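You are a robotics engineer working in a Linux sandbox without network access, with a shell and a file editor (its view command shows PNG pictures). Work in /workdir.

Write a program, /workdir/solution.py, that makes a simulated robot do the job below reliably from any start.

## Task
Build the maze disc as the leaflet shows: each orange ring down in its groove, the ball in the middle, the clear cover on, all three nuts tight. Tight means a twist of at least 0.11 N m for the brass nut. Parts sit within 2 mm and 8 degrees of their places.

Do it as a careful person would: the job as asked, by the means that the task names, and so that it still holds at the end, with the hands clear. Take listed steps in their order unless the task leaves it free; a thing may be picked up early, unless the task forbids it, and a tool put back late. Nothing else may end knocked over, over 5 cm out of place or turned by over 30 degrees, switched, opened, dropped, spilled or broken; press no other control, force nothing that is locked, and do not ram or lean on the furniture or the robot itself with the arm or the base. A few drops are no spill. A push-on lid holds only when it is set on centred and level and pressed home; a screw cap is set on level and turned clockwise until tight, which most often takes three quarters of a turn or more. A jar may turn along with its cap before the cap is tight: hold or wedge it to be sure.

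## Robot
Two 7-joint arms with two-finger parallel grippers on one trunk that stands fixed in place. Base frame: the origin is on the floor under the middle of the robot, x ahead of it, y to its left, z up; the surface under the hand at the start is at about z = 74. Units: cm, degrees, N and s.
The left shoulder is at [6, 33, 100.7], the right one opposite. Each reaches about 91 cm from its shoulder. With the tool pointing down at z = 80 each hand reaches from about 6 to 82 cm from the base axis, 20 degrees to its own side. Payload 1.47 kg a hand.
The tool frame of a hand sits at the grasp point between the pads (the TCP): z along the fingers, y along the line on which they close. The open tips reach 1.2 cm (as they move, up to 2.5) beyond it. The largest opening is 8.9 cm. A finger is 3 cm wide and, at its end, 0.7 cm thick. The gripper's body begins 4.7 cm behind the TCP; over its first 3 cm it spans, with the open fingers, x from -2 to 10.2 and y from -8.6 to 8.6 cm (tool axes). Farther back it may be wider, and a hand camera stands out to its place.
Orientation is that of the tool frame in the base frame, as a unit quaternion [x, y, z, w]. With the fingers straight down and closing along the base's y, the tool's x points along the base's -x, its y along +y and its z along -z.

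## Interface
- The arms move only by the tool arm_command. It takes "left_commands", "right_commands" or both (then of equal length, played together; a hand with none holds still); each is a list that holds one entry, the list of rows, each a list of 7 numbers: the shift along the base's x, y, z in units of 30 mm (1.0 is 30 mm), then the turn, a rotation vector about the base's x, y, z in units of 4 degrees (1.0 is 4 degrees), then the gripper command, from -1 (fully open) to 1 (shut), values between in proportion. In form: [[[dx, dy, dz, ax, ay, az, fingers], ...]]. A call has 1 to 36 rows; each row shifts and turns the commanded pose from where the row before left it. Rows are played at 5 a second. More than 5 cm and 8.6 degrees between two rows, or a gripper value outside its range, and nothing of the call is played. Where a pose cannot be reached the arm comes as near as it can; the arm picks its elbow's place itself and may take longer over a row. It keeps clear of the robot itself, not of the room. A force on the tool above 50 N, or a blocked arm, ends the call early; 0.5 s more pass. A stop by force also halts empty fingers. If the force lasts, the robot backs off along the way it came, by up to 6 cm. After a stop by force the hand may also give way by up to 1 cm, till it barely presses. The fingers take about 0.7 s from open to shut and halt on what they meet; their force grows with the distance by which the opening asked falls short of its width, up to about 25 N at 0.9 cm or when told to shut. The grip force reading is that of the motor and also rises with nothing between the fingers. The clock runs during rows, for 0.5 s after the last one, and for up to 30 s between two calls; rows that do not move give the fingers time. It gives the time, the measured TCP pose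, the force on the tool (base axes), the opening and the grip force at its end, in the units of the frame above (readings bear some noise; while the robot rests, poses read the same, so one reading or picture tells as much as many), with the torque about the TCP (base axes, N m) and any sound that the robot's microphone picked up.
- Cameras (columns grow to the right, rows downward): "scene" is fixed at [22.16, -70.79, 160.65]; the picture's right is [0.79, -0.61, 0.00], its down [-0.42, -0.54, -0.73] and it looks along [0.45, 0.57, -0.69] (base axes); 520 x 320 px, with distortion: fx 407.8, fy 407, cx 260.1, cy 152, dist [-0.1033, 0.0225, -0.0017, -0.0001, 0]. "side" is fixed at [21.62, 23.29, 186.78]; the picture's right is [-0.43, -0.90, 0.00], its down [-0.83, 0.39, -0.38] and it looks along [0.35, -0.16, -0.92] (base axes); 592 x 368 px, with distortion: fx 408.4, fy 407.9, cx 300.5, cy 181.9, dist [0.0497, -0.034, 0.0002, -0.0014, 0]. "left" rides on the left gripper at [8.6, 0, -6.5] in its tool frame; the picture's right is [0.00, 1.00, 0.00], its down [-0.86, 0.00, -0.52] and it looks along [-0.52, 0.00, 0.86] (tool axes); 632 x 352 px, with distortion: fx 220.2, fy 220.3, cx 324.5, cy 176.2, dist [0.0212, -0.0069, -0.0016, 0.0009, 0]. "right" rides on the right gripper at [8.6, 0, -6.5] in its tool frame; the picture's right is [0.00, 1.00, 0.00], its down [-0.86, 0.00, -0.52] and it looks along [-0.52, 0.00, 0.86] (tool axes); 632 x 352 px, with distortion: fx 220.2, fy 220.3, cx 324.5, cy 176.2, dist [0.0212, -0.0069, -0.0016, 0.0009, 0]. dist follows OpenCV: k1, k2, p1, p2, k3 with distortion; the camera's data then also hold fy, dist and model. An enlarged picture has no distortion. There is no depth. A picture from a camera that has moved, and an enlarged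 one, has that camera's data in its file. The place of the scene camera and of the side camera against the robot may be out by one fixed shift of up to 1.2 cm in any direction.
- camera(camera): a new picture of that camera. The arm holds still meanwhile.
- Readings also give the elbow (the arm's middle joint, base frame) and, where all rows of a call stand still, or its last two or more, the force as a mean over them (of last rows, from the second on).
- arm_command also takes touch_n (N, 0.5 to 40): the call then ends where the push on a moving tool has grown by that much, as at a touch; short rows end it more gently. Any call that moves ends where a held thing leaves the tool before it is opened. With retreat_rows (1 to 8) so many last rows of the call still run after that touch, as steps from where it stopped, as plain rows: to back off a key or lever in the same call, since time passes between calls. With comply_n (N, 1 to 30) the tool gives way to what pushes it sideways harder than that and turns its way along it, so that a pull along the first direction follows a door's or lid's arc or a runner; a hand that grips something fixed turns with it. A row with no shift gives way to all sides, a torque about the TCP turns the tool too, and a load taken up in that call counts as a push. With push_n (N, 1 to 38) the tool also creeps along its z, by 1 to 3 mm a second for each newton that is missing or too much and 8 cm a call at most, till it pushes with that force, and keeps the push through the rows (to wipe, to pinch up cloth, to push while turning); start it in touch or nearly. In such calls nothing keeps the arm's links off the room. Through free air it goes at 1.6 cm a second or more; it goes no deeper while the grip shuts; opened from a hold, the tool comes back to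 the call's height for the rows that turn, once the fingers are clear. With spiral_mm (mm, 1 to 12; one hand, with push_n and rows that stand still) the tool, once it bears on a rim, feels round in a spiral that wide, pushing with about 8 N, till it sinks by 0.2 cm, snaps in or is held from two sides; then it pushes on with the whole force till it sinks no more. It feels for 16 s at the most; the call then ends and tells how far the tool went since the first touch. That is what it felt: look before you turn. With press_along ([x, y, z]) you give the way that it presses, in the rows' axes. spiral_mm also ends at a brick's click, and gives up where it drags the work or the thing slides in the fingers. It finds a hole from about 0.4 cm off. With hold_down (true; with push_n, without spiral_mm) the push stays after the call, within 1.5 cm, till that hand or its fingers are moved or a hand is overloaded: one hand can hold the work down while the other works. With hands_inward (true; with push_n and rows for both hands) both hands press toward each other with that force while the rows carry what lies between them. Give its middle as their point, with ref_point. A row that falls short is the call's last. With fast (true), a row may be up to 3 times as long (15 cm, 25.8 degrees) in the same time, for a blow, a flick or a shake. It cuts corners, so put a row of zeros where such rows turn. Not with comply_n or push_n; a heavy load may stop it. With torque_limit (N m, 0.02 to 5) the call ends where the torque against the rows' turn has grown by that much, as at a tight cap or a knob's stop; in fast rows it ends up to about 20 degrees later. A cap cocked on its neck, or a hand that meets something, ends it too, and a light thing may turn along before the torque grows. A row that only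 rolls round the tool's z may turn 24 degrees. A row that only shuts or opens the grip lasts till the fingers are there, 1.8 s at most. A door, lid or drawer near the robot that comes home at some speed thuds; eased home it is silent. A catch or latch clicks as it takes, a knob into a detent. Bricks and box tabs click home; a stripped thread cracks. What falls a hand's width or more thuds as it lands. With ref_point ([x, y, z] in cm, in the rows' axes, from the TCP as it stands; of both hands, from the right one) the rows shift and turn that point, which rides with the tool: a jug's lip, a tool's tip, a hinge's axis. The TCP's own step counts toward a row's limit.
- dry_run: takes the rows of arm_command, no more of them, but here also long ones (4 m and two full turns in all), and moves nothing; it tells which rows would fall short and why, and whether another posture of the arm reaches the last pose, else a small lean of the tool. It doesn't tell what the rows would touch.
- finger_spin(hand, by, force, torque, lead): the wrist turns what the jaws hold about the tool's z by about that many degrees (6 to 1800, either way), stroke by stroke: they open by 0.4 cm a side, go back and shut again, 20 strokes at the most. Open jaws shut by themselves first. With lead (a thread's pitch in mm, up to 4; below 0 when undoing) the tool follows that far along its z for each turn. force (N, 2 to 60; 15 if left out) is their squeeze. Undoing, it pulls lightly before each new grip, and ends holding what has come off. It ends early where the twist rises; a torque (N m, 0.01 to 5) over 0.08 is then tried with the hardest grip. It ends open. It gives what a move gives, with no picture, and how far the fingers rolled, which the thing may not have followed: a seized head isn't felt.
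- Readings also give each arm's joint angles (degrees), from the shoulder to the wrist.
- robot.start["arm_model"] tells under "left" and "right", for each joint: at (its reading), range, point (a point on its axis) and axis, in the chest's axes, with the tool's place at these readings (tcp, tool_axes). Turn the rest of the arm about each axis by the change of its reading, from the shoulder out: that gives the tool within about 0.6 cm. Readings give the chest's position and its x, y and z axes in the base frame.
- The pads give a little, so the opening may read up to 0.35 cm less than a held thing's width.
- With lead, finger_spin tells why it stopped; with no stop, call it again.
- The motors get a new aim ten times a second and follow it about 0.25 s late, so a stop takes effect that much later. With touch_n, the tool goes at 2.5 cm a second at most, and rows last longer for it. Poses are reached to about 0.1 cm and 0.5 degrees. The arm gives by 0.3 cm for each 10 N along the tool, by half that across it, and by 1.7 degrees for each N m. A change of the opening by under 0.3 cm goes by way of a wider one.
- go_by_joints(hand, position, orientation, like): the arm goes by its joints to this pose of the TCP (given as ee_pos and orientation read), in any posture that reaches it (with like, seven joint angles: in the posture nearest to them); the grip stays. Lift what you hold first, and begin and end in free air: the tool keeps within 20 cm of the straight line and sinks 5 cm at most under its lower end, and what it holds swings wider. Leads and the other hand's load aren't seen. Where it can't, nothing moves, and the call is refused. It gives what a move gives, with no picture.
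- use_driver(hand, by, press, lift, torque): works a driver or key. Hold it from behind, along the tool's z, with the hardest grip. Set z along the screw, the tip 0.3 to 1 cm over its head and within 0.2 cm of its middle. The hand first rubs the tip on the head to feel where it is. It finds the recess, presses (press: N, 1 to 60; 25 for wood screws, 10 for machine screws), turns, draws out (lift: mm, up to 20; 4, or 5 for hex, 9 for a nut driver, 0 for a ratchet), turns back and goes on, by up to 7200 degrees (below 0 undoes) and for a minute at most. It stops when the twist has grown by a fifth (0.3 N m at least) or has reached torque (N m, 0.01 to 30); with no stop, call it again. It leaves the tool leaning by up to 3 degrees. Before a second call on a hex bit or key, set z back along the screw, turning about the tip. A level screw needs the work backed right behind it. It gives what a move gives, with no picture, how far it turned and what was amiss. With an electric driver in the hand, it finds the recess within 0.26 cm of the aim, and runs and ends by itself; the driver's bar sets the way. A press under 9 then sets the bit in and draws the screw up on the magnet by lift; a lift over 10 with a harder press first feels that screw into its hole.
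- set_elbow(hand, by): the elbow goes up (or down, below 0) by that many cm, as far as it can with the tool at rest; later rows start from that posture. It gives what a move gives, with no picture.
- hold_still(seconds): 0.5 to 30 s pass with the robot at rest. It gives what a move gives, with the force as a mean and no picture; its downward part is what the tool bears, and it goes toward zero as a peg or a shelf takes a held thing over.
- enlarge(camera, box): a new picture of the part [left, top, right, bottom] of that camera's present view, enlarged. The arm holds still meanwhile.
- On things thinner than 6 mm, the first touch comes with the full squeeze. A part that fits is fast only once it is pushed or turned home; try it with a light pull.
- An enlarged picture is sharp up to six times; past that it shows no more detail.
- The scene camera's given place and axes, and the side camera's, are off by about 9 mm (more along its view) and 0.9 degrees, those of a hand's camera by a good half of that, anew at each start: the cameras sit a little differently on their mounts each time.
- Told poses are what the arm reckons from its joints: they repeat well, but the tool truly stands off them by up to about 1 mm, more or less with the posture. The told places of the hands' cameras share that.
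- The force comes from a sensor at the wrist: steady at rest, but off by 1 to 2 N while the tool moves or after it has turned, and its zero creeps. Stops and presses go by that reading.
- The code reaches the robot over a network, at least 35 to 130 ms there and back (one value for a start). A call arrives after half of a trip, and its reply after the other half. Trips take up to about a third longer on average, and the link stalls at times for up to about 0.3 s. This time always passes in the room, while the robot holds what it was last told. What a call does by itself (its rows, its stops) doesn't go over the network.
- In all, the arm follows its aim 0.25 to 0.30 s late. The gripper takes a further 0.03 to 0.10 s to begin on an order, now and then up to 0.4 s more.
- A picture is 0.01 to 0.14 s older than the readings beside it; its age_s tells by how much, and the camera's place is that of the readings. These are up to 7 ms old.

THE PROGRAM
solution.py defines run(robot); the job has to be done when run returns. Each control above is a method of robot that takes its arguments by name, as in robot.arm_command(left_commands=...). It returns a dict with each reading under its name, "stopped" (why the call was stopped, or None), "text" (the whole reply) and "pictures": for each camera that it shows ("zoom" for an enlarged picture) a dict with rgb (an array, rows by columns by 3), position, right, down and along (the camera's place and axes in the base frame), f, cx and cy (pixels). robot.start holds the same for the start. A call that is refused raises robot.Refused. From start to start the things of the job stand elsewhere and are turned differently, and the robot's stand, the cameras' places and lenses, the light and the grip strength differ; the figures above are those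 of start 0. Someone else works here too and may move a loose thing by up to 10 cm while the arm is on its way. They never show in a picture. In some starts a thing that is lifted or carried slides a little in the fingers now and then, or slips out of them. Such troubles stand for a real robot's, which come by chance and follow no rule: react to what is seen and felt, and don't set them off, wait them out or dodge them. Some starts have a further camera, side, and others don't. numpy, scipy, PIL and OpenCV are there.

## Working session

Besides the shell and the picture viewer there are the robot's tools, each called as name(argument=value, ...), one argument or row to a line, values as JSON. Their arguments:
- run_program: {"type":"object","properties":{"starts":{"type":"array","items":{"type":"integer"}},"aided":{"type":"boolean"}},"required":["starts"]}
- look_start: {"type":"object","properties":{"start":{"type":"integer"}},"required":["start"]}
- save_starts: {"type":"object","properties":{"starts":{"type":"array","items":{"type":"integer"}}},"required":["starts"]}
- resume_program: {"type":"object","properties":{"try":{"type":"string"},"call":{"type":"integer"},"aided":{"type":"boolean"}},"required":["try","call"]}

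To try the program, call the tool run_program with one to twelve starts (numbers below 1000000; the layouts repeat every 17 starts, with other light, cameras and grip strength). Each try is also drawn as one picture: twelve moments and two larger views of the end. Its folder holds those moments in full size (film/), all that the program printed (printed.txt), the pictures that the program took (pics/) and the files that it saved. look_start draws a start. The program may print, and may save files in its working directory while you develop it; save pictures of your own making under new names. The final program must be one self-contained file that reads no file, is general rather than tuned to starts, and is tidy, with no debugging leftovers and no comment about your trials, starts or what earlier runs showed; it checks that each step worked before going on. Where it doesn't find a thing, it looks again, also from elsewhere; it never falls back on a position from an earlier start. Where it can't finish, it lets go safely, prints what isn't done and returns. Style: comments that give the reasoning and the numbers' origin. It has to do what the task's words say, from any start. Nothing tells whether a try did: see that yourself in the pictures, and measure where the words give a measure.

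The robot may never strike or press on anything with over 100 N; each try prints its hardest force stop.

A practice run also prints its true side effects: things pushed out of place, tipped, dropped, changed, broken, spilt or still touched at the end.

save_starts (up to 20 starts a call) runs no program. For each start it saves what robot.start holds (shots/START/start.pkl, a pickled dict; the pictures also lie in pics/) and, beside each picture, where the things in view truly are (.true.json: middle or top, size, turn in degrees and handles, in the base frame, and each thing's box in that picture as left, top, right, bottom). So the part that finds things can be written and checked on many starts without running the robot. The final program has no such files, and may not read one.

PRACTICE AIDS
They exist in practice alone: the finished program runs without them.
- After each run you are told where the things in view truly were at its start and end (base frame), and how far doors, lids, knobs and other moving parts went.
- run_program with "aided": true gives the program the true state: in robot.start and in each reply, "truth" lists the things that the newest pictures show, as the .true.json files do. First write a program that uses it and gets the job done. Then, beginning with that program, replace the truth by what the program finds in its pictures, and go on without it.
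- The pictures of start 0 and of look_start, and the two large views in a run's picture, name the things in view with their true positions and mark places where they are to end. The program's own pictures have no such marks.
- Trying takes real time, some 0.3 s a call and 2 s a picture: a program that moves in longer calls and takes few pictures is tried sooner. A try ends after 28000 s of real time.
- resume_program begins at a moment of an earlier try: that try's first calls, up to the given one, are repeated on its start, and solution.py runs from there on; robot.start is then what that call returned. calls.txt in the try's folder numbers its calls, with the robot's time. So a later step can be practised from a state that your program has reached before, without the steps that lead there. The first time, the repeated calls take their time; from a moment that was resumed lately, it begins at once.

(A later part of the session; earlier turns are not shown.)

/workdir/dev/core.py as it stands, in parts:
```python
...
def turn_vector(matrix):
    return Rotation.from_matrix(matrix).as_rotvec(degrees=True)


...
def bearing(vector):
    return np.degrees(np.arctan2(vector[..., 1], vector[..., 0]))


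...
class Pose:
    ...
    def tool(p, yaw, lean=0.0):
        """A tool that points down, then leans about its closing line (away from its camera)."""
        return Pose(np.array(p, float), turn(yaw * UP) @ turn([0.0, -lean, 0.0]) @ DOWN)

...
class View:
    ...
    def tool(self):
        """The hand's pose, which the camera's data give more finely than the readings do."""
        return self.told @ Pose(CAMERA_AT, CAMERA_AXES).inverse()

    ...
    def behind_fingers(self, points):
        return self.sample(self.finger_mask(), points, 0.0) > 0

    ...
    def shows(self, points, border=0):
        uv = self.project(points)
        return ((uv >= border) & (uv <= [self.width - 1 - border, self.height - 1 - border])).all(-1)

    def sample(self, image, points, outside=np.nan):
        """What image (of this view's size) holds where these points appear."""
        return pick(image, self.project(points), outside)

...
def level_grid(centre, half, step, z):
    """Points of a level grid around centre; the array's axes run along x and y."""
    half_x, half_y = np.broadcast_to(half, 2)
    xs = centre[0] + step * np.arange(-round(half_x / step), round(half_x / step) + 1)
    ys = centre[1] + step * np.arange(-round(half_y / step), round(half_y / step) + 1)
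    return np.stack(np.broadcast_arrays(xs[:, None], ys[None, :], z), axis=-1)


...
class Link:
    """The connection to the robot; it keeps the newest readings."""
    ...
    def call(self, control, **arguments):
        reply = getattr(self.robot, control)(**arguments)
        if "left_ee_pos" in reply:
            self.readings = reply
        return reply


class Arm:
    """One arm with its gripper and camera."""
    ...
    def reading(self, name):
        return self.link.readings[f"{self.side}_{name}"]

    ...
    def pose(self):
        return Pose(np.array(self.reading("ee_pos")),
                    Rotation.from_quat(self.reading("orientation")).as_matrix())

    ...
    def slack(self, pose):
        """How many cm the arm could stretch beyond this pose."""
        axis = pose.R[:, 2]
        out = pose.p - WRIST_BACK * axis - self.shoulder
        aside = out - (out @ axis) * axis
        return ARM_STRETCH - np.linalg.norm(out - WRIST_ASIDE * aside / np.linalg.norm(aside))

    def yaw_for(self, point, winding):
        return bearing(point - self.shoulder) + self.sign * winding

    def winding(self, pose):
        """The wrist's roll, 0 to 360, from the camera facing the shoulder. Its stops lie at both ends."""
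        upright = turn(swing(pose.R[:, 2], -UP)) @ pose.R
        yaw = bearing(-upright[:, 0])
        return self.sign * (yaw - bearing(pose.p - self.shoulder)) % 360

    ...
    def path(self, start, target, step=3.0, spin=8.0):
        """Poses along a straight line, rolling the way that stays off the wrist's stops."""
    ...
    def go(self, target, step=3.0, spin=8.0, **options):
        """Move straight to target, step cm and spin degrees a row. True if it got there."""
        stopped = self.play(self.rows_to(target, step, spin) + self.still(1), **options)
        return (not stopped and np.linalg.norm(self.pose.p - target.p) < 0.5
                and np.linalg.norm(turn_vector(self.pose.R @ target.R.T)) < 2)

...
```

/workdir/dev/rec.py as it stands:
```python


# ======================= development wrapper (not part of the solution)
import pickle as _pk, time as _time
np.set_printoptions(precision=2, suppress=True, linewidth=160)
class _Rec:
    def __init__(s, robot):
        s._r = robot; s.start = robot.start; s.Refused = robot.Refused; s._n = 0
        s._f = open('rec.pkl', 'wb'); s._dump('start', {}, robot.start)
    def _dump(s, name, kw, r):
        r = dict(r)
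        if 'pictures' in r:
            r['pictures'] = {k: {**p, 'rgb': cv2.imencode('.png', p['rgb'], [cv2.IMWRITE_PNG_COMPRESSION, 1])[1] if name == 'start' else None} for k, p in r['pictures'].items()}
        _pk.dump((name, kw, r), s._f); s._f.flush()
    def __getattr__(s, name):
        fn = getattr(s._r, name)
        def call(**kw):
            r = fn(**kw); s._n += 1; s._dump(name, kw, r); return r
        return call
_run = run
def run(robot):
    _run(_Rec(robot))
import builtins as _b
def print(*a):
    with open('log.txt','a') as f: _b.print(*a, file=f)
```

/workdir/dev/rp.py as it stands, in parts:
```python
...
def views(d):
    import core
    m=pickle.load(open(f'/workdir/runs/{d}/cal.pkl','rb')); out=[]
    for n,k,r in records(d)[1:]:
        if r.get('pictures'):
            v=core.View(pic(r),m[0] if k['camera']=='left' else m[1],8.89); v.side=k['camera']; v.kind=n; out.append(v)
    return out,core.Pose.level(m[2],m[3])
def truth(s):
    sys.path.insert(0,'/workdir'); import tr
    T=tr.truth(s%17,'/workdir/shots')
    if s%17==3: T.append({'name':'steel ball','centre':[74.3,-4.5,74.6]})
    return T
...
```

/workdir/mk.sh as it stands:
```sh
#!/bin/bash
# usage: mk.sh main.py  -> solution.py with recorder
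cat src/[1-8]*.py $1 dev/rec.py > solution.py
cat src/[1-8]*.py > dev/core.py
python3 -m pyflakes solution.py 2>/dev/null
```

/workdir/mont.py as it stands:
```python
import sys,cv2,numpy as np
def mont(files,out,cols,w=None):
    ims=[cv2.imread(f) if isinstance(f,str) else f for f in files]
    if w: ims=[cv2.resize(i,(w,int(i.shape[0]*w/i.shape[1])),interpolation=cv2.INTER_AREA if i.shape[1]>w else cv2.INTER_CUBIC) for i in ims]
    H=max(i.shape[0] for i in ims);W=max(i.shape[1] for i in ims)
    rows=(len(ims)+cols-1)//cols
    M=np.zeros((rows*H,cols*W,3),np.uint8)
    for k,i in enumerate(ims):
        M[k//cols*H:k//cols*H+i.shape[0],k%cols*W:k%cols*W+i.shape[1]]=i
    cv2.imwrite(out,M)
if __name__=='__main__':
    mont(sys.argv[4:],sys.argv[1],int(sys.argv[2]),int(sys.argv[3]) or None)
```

```bash
cd /workdir/runs/008_start0; python3 ../../mont.py /tmp/a.png 3 632 cov_a.png cov_b.png cov_d.png cov_a0.png cov_a1.png cov_a2.png cov_b0.png cov_b1.png cov_b2.png cov_d0.png cov_d1.png cov_d2.png;  python3 ../../mont.py /tmp/b.png 3 632 ball_a.png ball_b.png ball_c.png ball_d.png ball_e.png cov_e.png nut1_a.png nut1_b.png nut1_c.png nut1_d.png nut1_e.png nut0_b.png
```

```text
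(no output)
```

View /tmp/a.png

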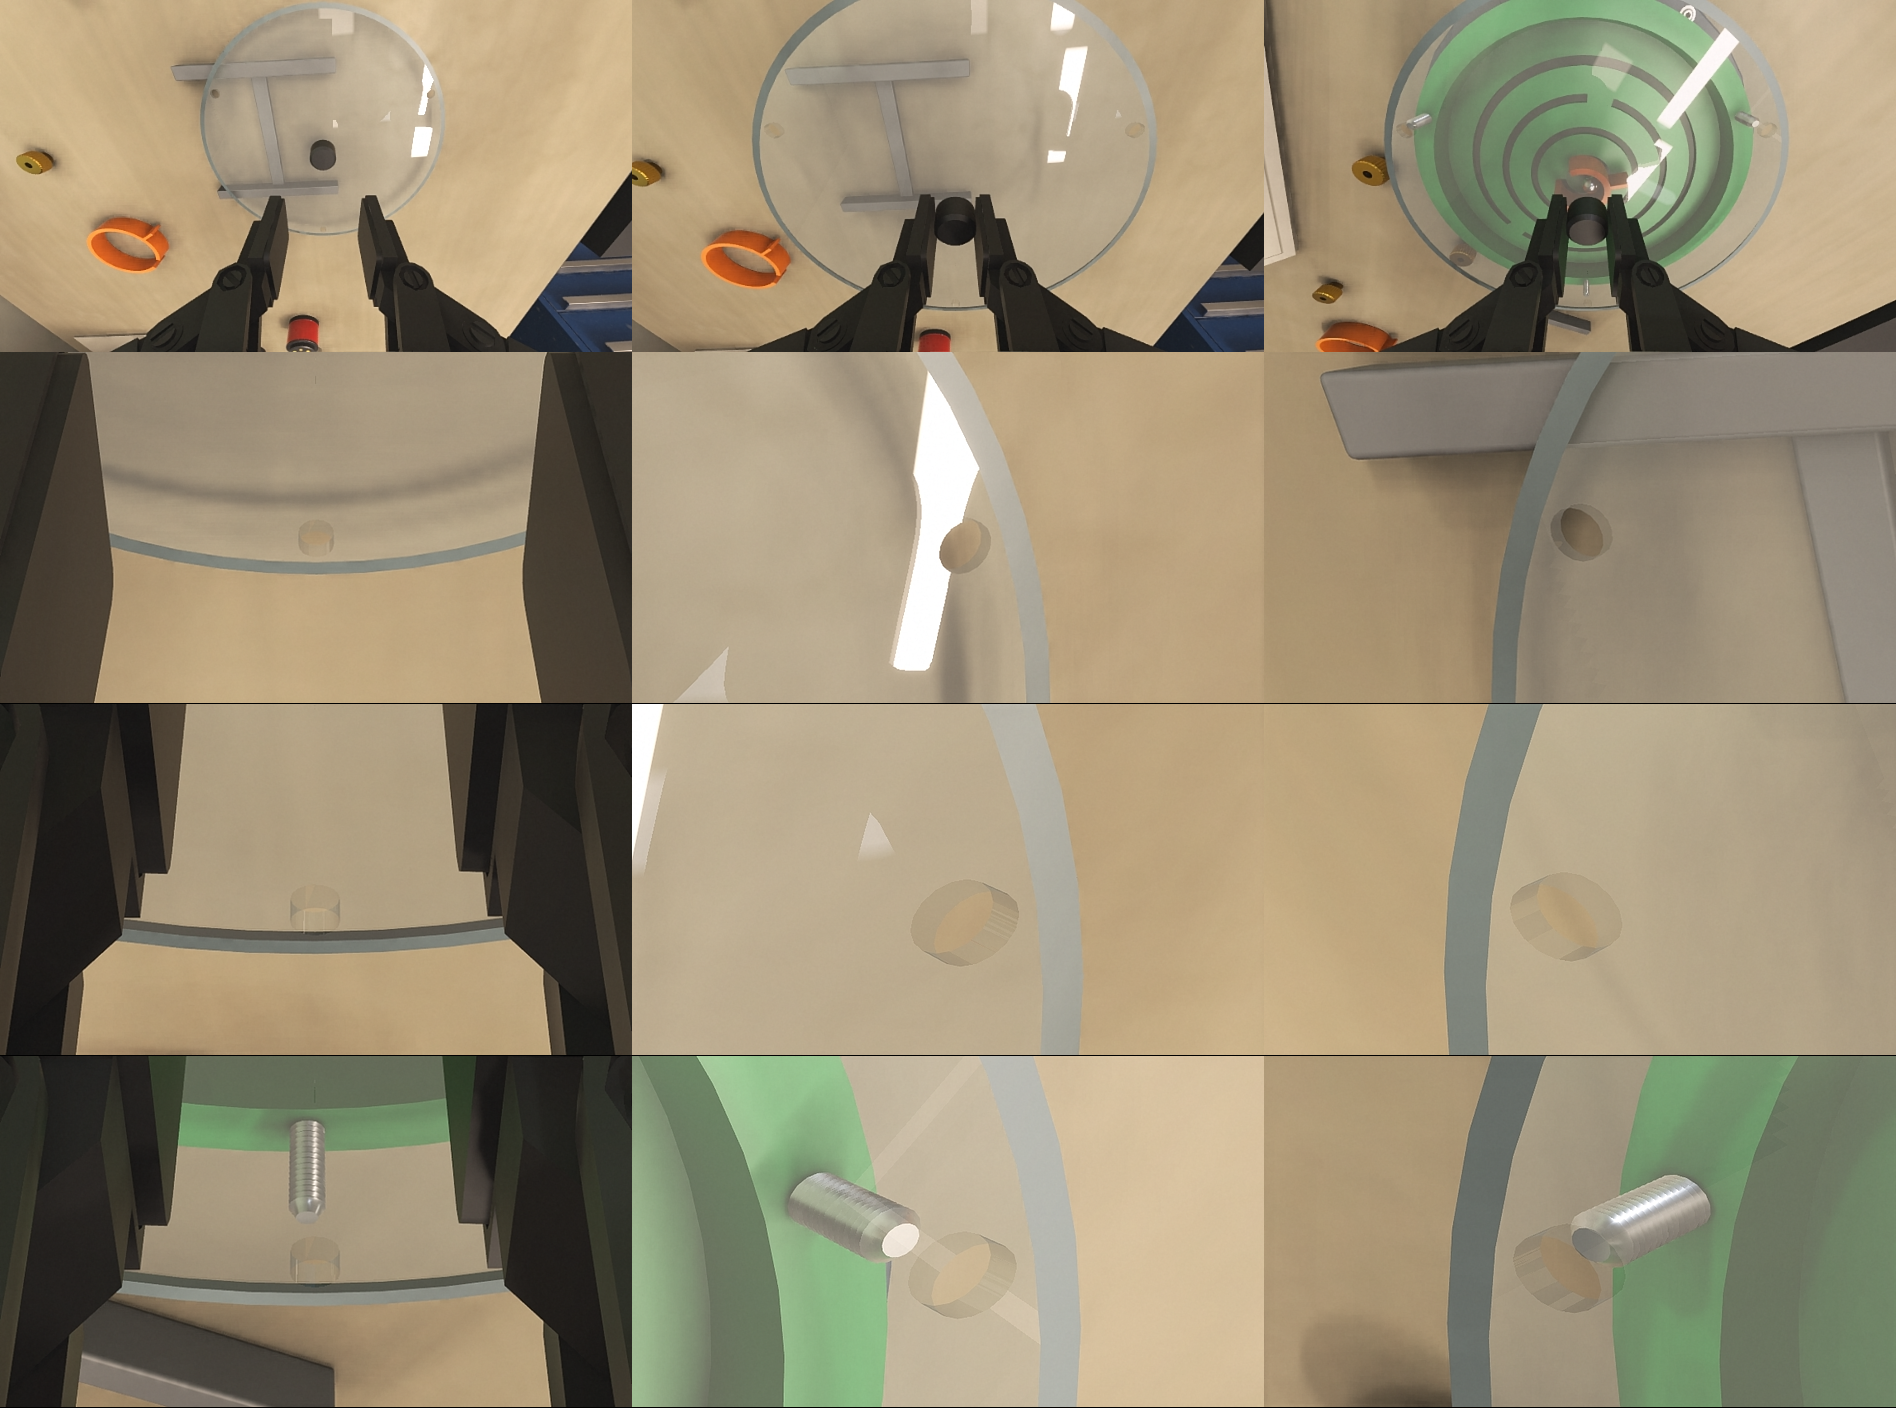

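View /tmp/b.png

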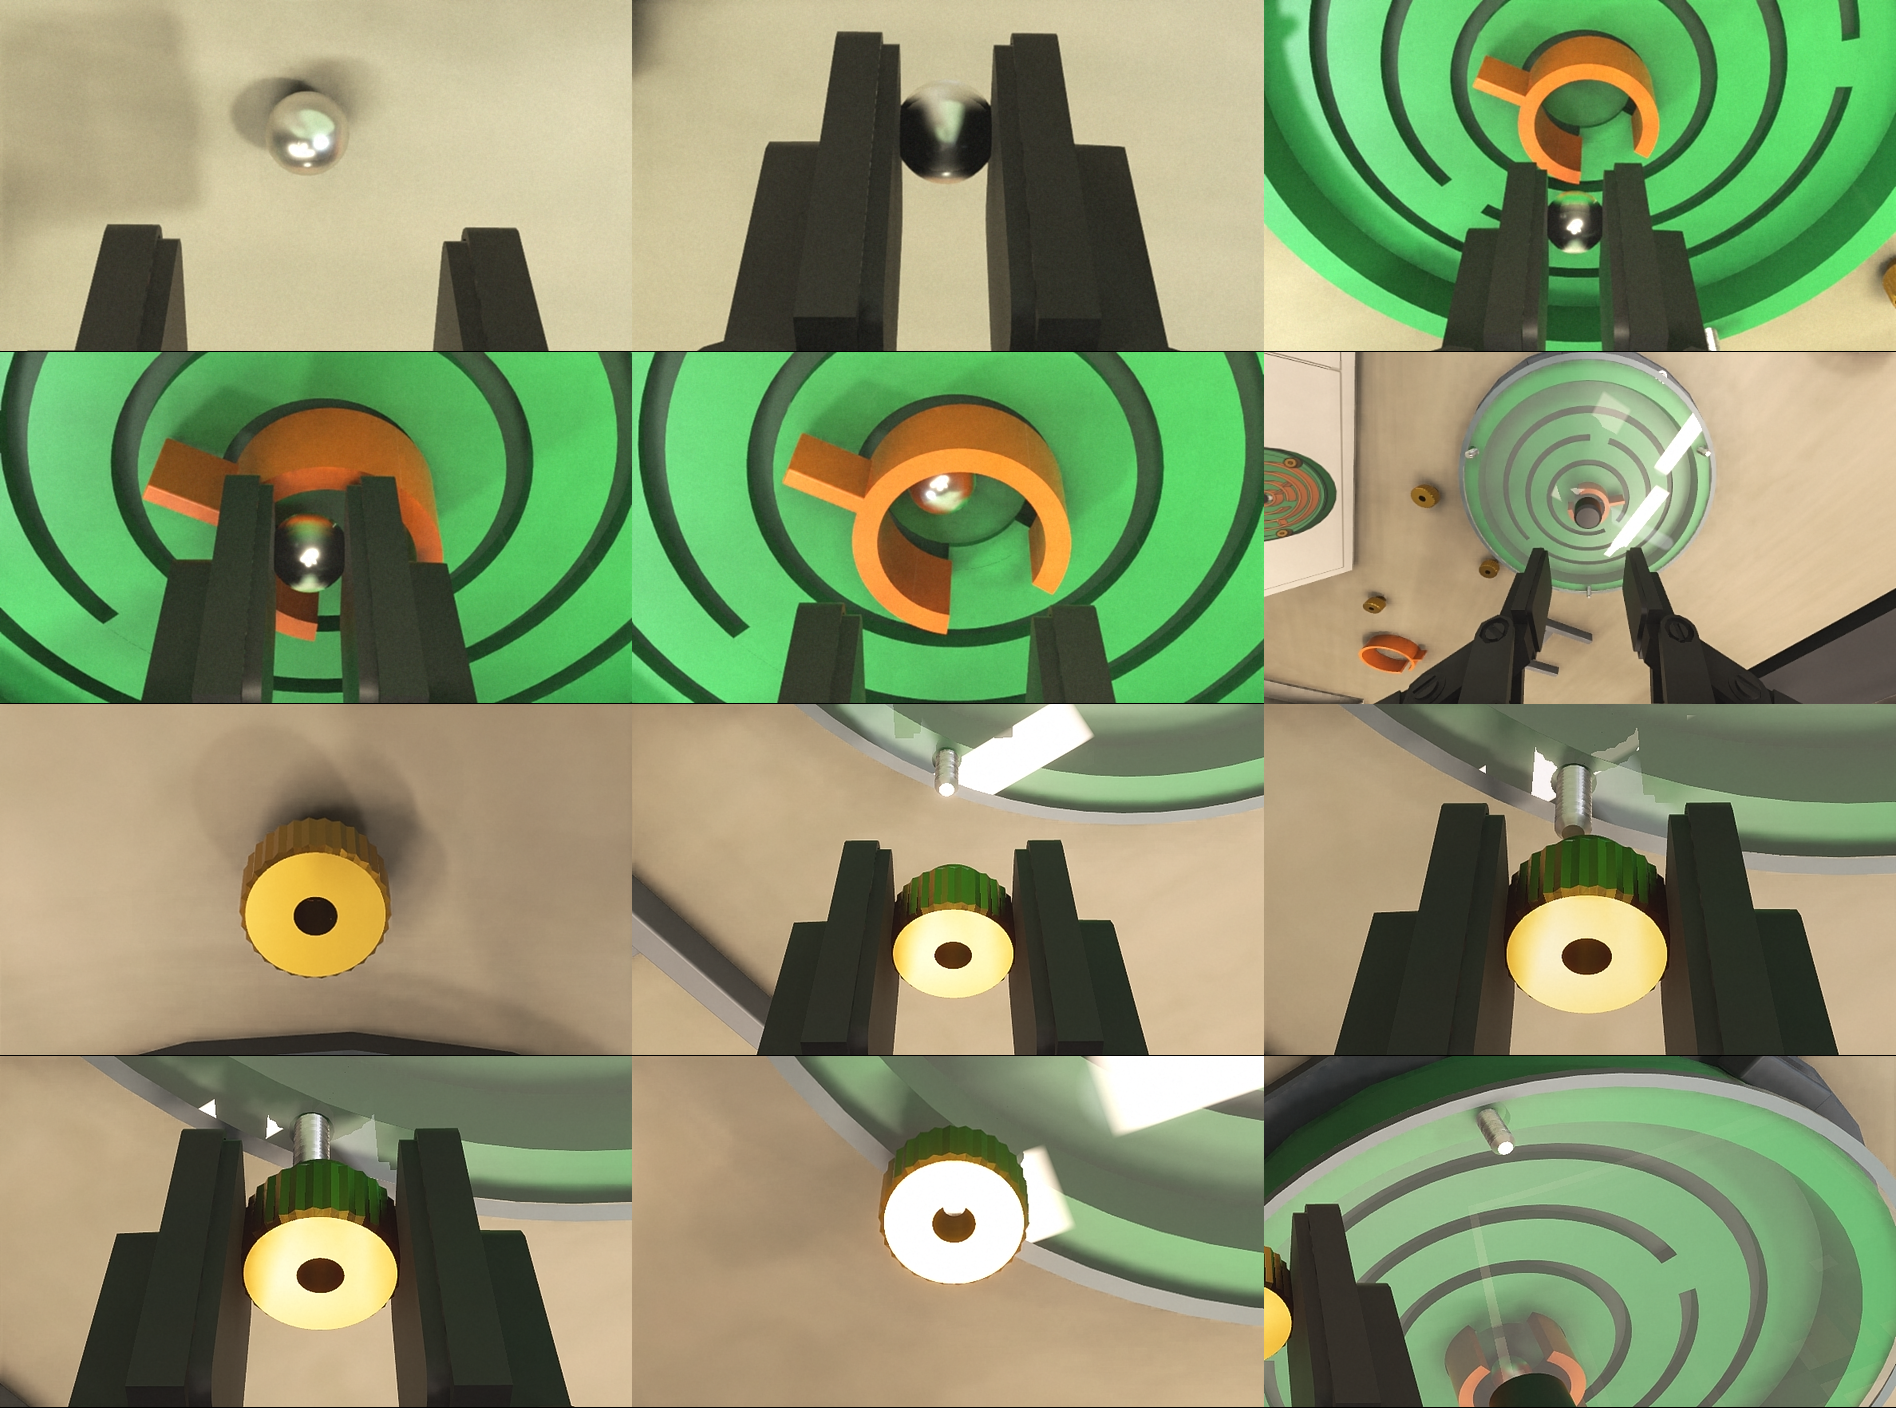

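```bash
cd /workdir; cat > dev/e6.py <<'E'
def run(robot):
    link=Link(robot); arms={s:Arm(link,s) for s in('left','right')}
    L,R=arms['left'],arms['right']
    def show(a,tag,ok=''): print(a.side,tag,ok,np.array(a.reading('joint angles')),a.reading('elbow'),'err',(a.pose.p-a.aim.p)*10,turn_vector(a.pose.R@a.aim.R.T),link.readings['clock'],[v for k,v in link.readings.items() if 'reach' in k])
    def natural(a,t):
        like=[-a.sign*bearing(t.p-a.shoulder),20,0,100,0,70,a.winding(t)-180]
        try:
            r=link.call('go_by_joints',hand=a.side,position=t.p.tolist(),orientation=Rotation.from_matrix(t.R).as_quat().tolist(),like=[float(x) for x in like]); a.aim=t
            show(a,'natural',r['stopped'])
        except robot.Refused as e: print('refused',e)
    def T(a,p,w,lean=0): p=np.array(p,float); return Pose.tool(p,a.yaw_for(p,w),lean)
    for a in (R,L):
        show(a,'start'); natural(a,a.pose if 12<a.winding(a.pose)<335 else T(a,a.pose.p,30))
    for a in (R,L):
        s=a.sign
        for rep in (0,1):
          for p,w,lean in(((60,2*s,88),25,0),((60,2*s,88),290,0),((69,2*s,86),160,0),((44,38*s,84),100,0),((60,2*s,86),200,0),((34,0,84),180,-30),((84,32*s,84),180,-30),((50,-20*s,84),40,0),((40,65*s,100),30,0)):
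            t=T(a,p,w,lean); ok=a.go(t); show(a,f'{p} {w} {lean} slack {a.slack(t):.1f}',ok)
            if rep and abs(a.reading('joint angles')[2])>35 and p[0]<70: natural(a,t)
          natural(a,a.aim)
E
./mk.sh dev/e6.py
```

```text
(no output)
```

run_program(
  starts=[0],
  aided=true,
)

```text
start 0: the program ran to its end; ended at 183 s after 43 calls; force stops 0; side effects: none; picture: runs/009_start0/film.png
truly, at the start (base frame, cm): smallest maze ring middle [38.8, -2.4, 74.9], turned 154.0 degrees; small maze ring middle [73.7, 38.8, 74.9], turned -110.0 degrees; large maze ring middle [72.8, -37.9, 74.9], turned -28.0 degrees; largest maze ring middle [52.2, -23.5, 74.9], turned -21.0 degrees; steel ball middle [76.3, -21.2, 74.6], turned 94.0 degrees; clear cover middle [50.4, 28.2, 76.1], turned -4.0 degrees; brass nut middle [76.6, 27.7, 74.7], turned 146.0 degrees; brass nut middle [66.0, 14.9, 74.7], turned 161.0 degrees; brass nut middle [73.5, 9.0, 74.7], turned 151.0 degrees; cover rest middle [55.0, 27.0, 74.6], turned -91.0 degrees; maze dish middle [60.5, 2.0, 76.4], turned -90.0 degrees
truly, at the end (base frame, cm): smallest maze ring middle [38.8, -2.4, 74.9], turned 154.0 degrees; small maze ring middle [73.7, 38.8, 74.9], turned -110.0 degrees; large maze ring middle [72.8, -37.9, 74.9], turned -28.0 degrees; largest maze ring middle [52.2, -23.5, 74.9], turned -21.0 degrees; steel ball middle [76.3, -21.2, 74.6], turned 94.0 degrees; clear cover middle [50.4, 28.2, 76.1], turned -4.0 degrees; brass nut middle [76.6, 27.7, 74.7], turned 146.0 degrees; brass nut middle [66.0, 14.9, 74.7], turned 161.0 degrees; brass nut middle [73.5, 9.0, 74.7], turned 151.0 degrees; tower pole middle [55.0, 70.0, 76.9],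 turned -90.0 degrees; lamp module middle [56.0, 60.0, 76.1], turned -90.0 degrees; lamp module middle [67.0, 59.0, 76.1], turned -90.0 degrees; tower lid middle [67.0, 69.5, 74.8], turned -90.0 degrees
```

```bash
cd /workdir; cut -c1-260 runs/009_start0/log.txt
```

```text
right start  [  81.9  -28.9  -46.8  115.   -20.3   85.8 -139.7] [8.2, -44.41, 128.09] err [0. 0. 0.] [0. 0. 0.] 0.0 []
right natural None [  48.7  -19.2  -23.   115.6   -7.    82.3 -152.3] [4.21, -38.09, 130.01] err [ 0.2 -0.1  0. ] [-0.    0.11  0.  ] 1.6 []
left start  [  79.6  -15.4  -48.9  122.9  -12.5   67.9 -143.5] [9.1, 38.1, 129.91] err [-0.1  0.   0.1] [0. 0. 0.] 1.6 []
left natural None [  47.2  -10.4  -19.7  123.2   -3.8   66.7 -150.7] [7.01, 34.5, 130.41] err [-0.1  0.  -0.4] [-0.11  0.11  0.  ] 3.0 []
right (60, -2, 88) 25 0 slack 9.0 True [  43.7   35.4  -18.5   83.9   11.9   62.6 -161.8] [22.4, -19.69, 121.69] err [-0.8  0.  -0.1] [ 0.    0.   -0.04] 6.1 []
right (60, -2, 88) 290 0 slack 9.0 True [ 70.7  52.5 -63.   81.3  47.3  74.6  84.8] [18.59, -11.21, 116.63] err [ 0.3 -0.1  0.4] [ 0.09 -0.07 -0.04] 13.7 []
right (69, -2, 86) 160 0 slack 1.5 True [ 41.9  62.6 -39.2  46.   34.6  80.  -32.1] [28.99, -16.8, 110.61] err [-0.8 -0.5  1.3] [-0.2   0.17  0.47] 17.7 []
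right (44, -38, 84) 100 0 slack 33.2 True [ 59.7 -11.9 -67.9 144.8 -16.8  40.9 -67.5] [8.1, -39.01, 129.81] err [-1.1  0.1  1.4] [ 0.07 -0.09  0.02] 21.5 []
right (60, -2, 86) 200 0 slack 9.4 True [ 63.2  45.2 -47.   83.8  34.6  66.2   0.6] [19.9, -13.9, 118.83] err [-1.3 -0.3  0.5] [-0.01  0.11  0.12] 25.1 []
right (34, 0, 84) 180 -30 slack 40.6 True [ 68.1  -2.5 -26.3 158.  -32.9  -6.3  25.3] [9.39, -30.68, 130.2] err [-0.7 -0.3  1.7] [0.04 0.35 0.33] 28.1 []
right (84, -32, 84) 180 -30 slack 5.8 True [ 157.4  -59.5 -143.1   68.4  -47.3   34.8   23.3] [32.49, -40.59, 112.0] err [-0.4 -0.6  1. ] [0.76 0.46 0.43] 33.0 []
right (50, 20, 84) 40 0 slack 3.1 False [175.3 -78.9 -91.5  76.3 -86.   89.5 -70.8] [35.1, -30.1, 106.21] err [0. 0. 0.] [0. 0. 0.] 38.0 ['row 22 (row 22: joint 1 at its end (1 is at the shoulder); short by 2.2 cm and 7.0 degrees)']
right (40, -65, 100) 30 0 slack 19.0 True [  73.7  -82.6  -59.1  106.6  -72.5  117.  -100.4] [2.3, -61.8, 107.09] err [-0.6  0.7  0.3] [-0.09  0.07  0.13] 44.0 []
right natural None [ -29.4   -1.6  -13.7  113.4   -0.4   68.3 -149.9] [9.1, -36.19, 130.1] err [-0.1 -0.1 -0.7] [-0.   -0.    0.13] 47.0 []
right (60, -2, 88) 25 0 slack 9.0 True [  12.3   36.6   23.8   83.2  -15.8   63.6 -146. ] [26.4, -26.39, 121.4] err [0.2 0.2 0.5] [-0.23  0.1   0.18] 52.4 []
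right (60, -2, 88) 290 0 slack 9.0 True [ 45.1  35.7 -20.4  83.7  13.3  62.8 102. ] [22.19, -19.29, 121.59] err [ 0.2 -0.1  0.8] [ 0.01 -0.16  0.28] 60.0 []
right (69, -2, 86) 160 0 slack 1.5 True [ 24.8  57.6   3.3  47.1  -2.9  75.4 -19.3] [30.91, -21.22, 112.0] err [-0.2  0.3  1. ] [-0.04  0.11  0.47] 64.0 []
right (44, -38, 84) 100 0 slack 33.2 True [ -1.4  -4.7  -6.2 145.1  -0.7  39.7 -79.7] [8.81, -33.6, 130.3] err [-1.1 -0.4  1.9] [0.09 0.07 0.11] 67.8 []
right (60, -2, 86) 200 0 slack 9.4 True [27.1 35.   3.8 85.9 -2.7 59.  21.6] [24.59, -23.09, 121.69] err [-1.4  0.1  1.1] [ 0.02 -0.23  0.12] 71.6 []
right (34, 0, 84) 180 -30 slack 40.6 True [ 40.5  -2.7  16.2 158.5  29.3  -6.3 -23.3] [7.79, -29.49, 130.21] err [-1.2 -0.8  2.1] [-0.46 -0.28  0.38] 74.2 []
right (84, -32, 84) 180 -30 slack 5.8 True [ 12.6  53.7 -17.5  70.9  24.   28.7 -14. ] [32.31, -28.69, 113.99] err [-1.2 -1.4  2.1] [-0.58  0.45  0.54] 79.1 []
right (50, 20, 84) 40 0 slack 3.1 False [ 14.6  49.8  41.7  77.1 -39.8  62.4 -94.8] [29.2, -23.31, 116.59] err [0. 0. 0.] [0. 0. 0.] 85.3 ['row 24 (row 24: the arm would meet the other arm; short by 2.2 cm and 7.0 degrees)']
refused it found no way there; nothing moved
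right (40, -65, 100) 30 0 slack 19.0 True [ -62.5   -1.5   19.1  112.9    0.8   68.8 -150.1] [9.39, -35.9, 130.11] err [1.2 0.3 1.3] [ 0.32  0.05 -0.44] 91.6 []
right natural None [ -62.5   -1.6   19.1  113.2    0.4   68.5 -150.2] [9.39, -35.9, 130.11] err [ 0.2  0.1 -0.3] [ 0.04  0.25 -0.12] 93.1 []
left (60, 2, 88) 25 0 slack 8.9 True [  41.3   35.1  -15.2   83.7    9.8   62.5 -160.9] [22.7, 20.19, 121.81] err [ 0.2 -0.2  0.5] [ 0.   -0.   -0.18] 95.7 []
left (60, 2, 88) 290 0 slack 8.9 True [ 69.6  50.9 -60.3  81.4  44.7  73.2  85.9] [18.8, 11.71, 117.21] err [ 0.5 -0.1 -0.2] [ 0.07 -0.09 -0.11] 103.3 []
left (69, 2, 86) 160 0 slack 1.5 True [ 40.1  61.5 -34.   46.3  30.3  78.8 -30.9] [29.21, 17.3, 110.89] err [-0.2  0.2  0.6] [-0.21  0.09 -0.46] 107.3 []
left (44, 38, 84) 100 0 slack 33.1 True [ 54.3  -9.7 -62.3 144.9 -13.2  40.4 -70. ] [8.29, 37.79, 130.0] err [-1.3 -0.2  1.2] [-0.16 -0.02  0.09] 111.1 []
left (60, 2, 86) 200 0 slack 9.3 True [ 61.   43.7 -43.3  83.9  31.4  65.1   2.1] [20.31, 14.6, 119.19] err [-0.8 -0.3  0.6] [ 0.24  0.09 -0.35] 114.7 []
left (34, 0, 84) 180 -30 slack 40.5 True [ 63.7  -2.8 -17.5 159.5 -13.3  -6.8   9.5] [8.99, 30.5, 130.2] err [-0.4  0.3  1.1] [-0.17  0.26 -0.5 ] 117.9 []
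left (84, 32, 84) 180 -30 slack 5.8 True [ 157.1  -59.6 -142.8   68.5  -47.3   34.3   22.6] [32.5, 40.71, 111.89] err [0.3 0.5 0.8] [-0.86  0.21 -0.91] 123.0 []
left (50, -20, 84) 40 0 slack 3.1 False [175.3 -78.7 -91.8  75.8 -85.5  89.5 -70.8] [35.1, 30.1, 106.3] err [0. 0. 0.] [0. 0. 0.] 127.8 ['row 21 (row 21: joint 1 at its end (1 is at the shoulder); short by 0.4 cm and 1.0 degrees)']
left (40, 65, 100) 30 0 slack 19.0 True [  73.   -82.4  -59.3  106.9  -72.5  116.3 -100.6] [1.91, 61.82, 107.19] err [-1.7  1.5  0. ] [ 0.21 -0.28  0.08] 133.8 []
left natural None [ -31.3   -1.6  -11.9  113.3   -0.3   68.3 -150. ] [9.09, 36.2, 130.11] err [ 0.   0.3 -0.8] [-0.07  0.09 -0.24] 136.7 []
left (60, 2, 88) 25 0 slack 8.9 True [  11.1   36.8   25.4   83.4  -16.5   63.5 -145.5] [26.49, 26.69, 121.3] err [ 0.1 -1.   0.5] [-0.11  0.   -0.06] 142.1 []
left (60, 2, 88) 290 0 slack 8.9 True [ 45.8  36.  -21.5  83.6  14.1  62.9 101.6] [22.1, 19.2, 121.5] err [ 0.3 -0.5  0.4] [-0.09 -0.07 -0.27] 149.7 []
left (69, 2, 86) 160 0 slack 1.5 True [ 25.2  57.2   2.4  47.8  -2.2  74.9 -19.3] [30.81, 21.12, 112.2] err [-0.2  0.1  1.4] [ 0.11 -0.04 -0.2 ] 153.7 []
left (44, 38, 84) 100 0 slack 33.1 True [ -2.7  -4.7  -4.8 145.2  -0.5  39.6 -79.8] [8.79, 33.59, 130.3] err [-1.3  0.1  1.4] [-0.16 -0.02 -0.07] 157.5 []
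left (60, 2, 86) 200 0 slack 9.3 True [27.7 35.1  2.9 85.8 -1.9 59.  21.1] [24.61, 22.9, 121.7] err [-1.4 -0.5  1.1] [-0.12 -0.1  -0.12] 161.2 []
left (34, 0, 84) 180 -30 slack 40.5 True [ 40.   -2.5  17.  158.3  30.7  -6.2 -23.9] [7.89, 29.41, 130.18] err [-1.7  0.3  0.9] [ 0.3   0.1  -0.07] 163.9 []
left (84, 32, 84) 180 -30 slack 5.8 True [ 15.2  54.5 -21.3  71.1  30.1  28.7 -16.9] [32.3, 27.81, 113.69] err [-1.2  0.9  0.7] [ 0.13 -0.02 -0.17] 168.7 []
left (50, -20, 84) 40 0 slack 3.1 True [  43.2   53.8   13.3   58.2  -11.5   69.2 -135.2] [24.59, 13.9, 113.91] err [-0.6 -0.8  1.5] [ 0.    0.   -0.25] 175.1 []
left (40, 65, 100) 30 0 slack 19.0 True [ -10.    -2.   -32.6  113.3   -1.    68.5 -149.2] [8.8, 36.41, 130.11] err [ 0.7 -1.5  0.7] [-0.09 -0.07 -0.24] 181.9 []
left natural None [ -10.1   -1.8  -32.7  113.2   -1.    68.4 -149.5] [8.93, 36.4, 130.1] err [0.3 0.3 0.4] [-0.09 -0.07 -0.24] 183.2 []
```

```bash
cd /workdir; cat > /tmp/q.py <<'E'
import sys; sys.path.insert(0,'/workdir/dev')
from rp import *; from core import *
rows=[]
for d in sorted(glob.glob('runs/00[56]_*')):
    d=d[5:]; s=int(d.split('start')[1]); V,dish=views(d); T=truth(s); row=[]
    for t in sorted(T,key=lambda t:t['name']):
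        if t['name'] in('brass nut','steel ball','clear cover'):
            c=np.array(t['centre']); c[2]=74.7 if 'cover' not in t['name'] else 75.3
            vs=[v for v in V if v.kind=='camera' and v.shows(c[None],10)[0] and not v.behind_fingers(c+np.array([[0,0,0],[2,0,0],[0,2,0],[0,-2,0]])).any()]
            if not vs: row.append(np.zeros((120,120,3),np.uint8)); continue
            v=min(vs,key=lambda v:np.linalg.norm(v.pose.p-c)); h=3 if 'cover' not in t['name'] else 14
            g=level_grid(c,h,h/60,c[2])[:120,:120]; im=v.sample(v.rgb,g,0.)[...,::-1].astype(np.uint8).copy()
            cv2.putText(im,f'{s}:{np.linalg.norm(v.pose.p-c):.0f}',(0,10),0,.35,(0,0,0)); row.append(im)
    rows+=row[:5]+[row[0]*0]*(5-len(row))
mont(rows,'/tmp/a.png',15)
E
python3 /tmp/q.py
```

```text
(no output)
```

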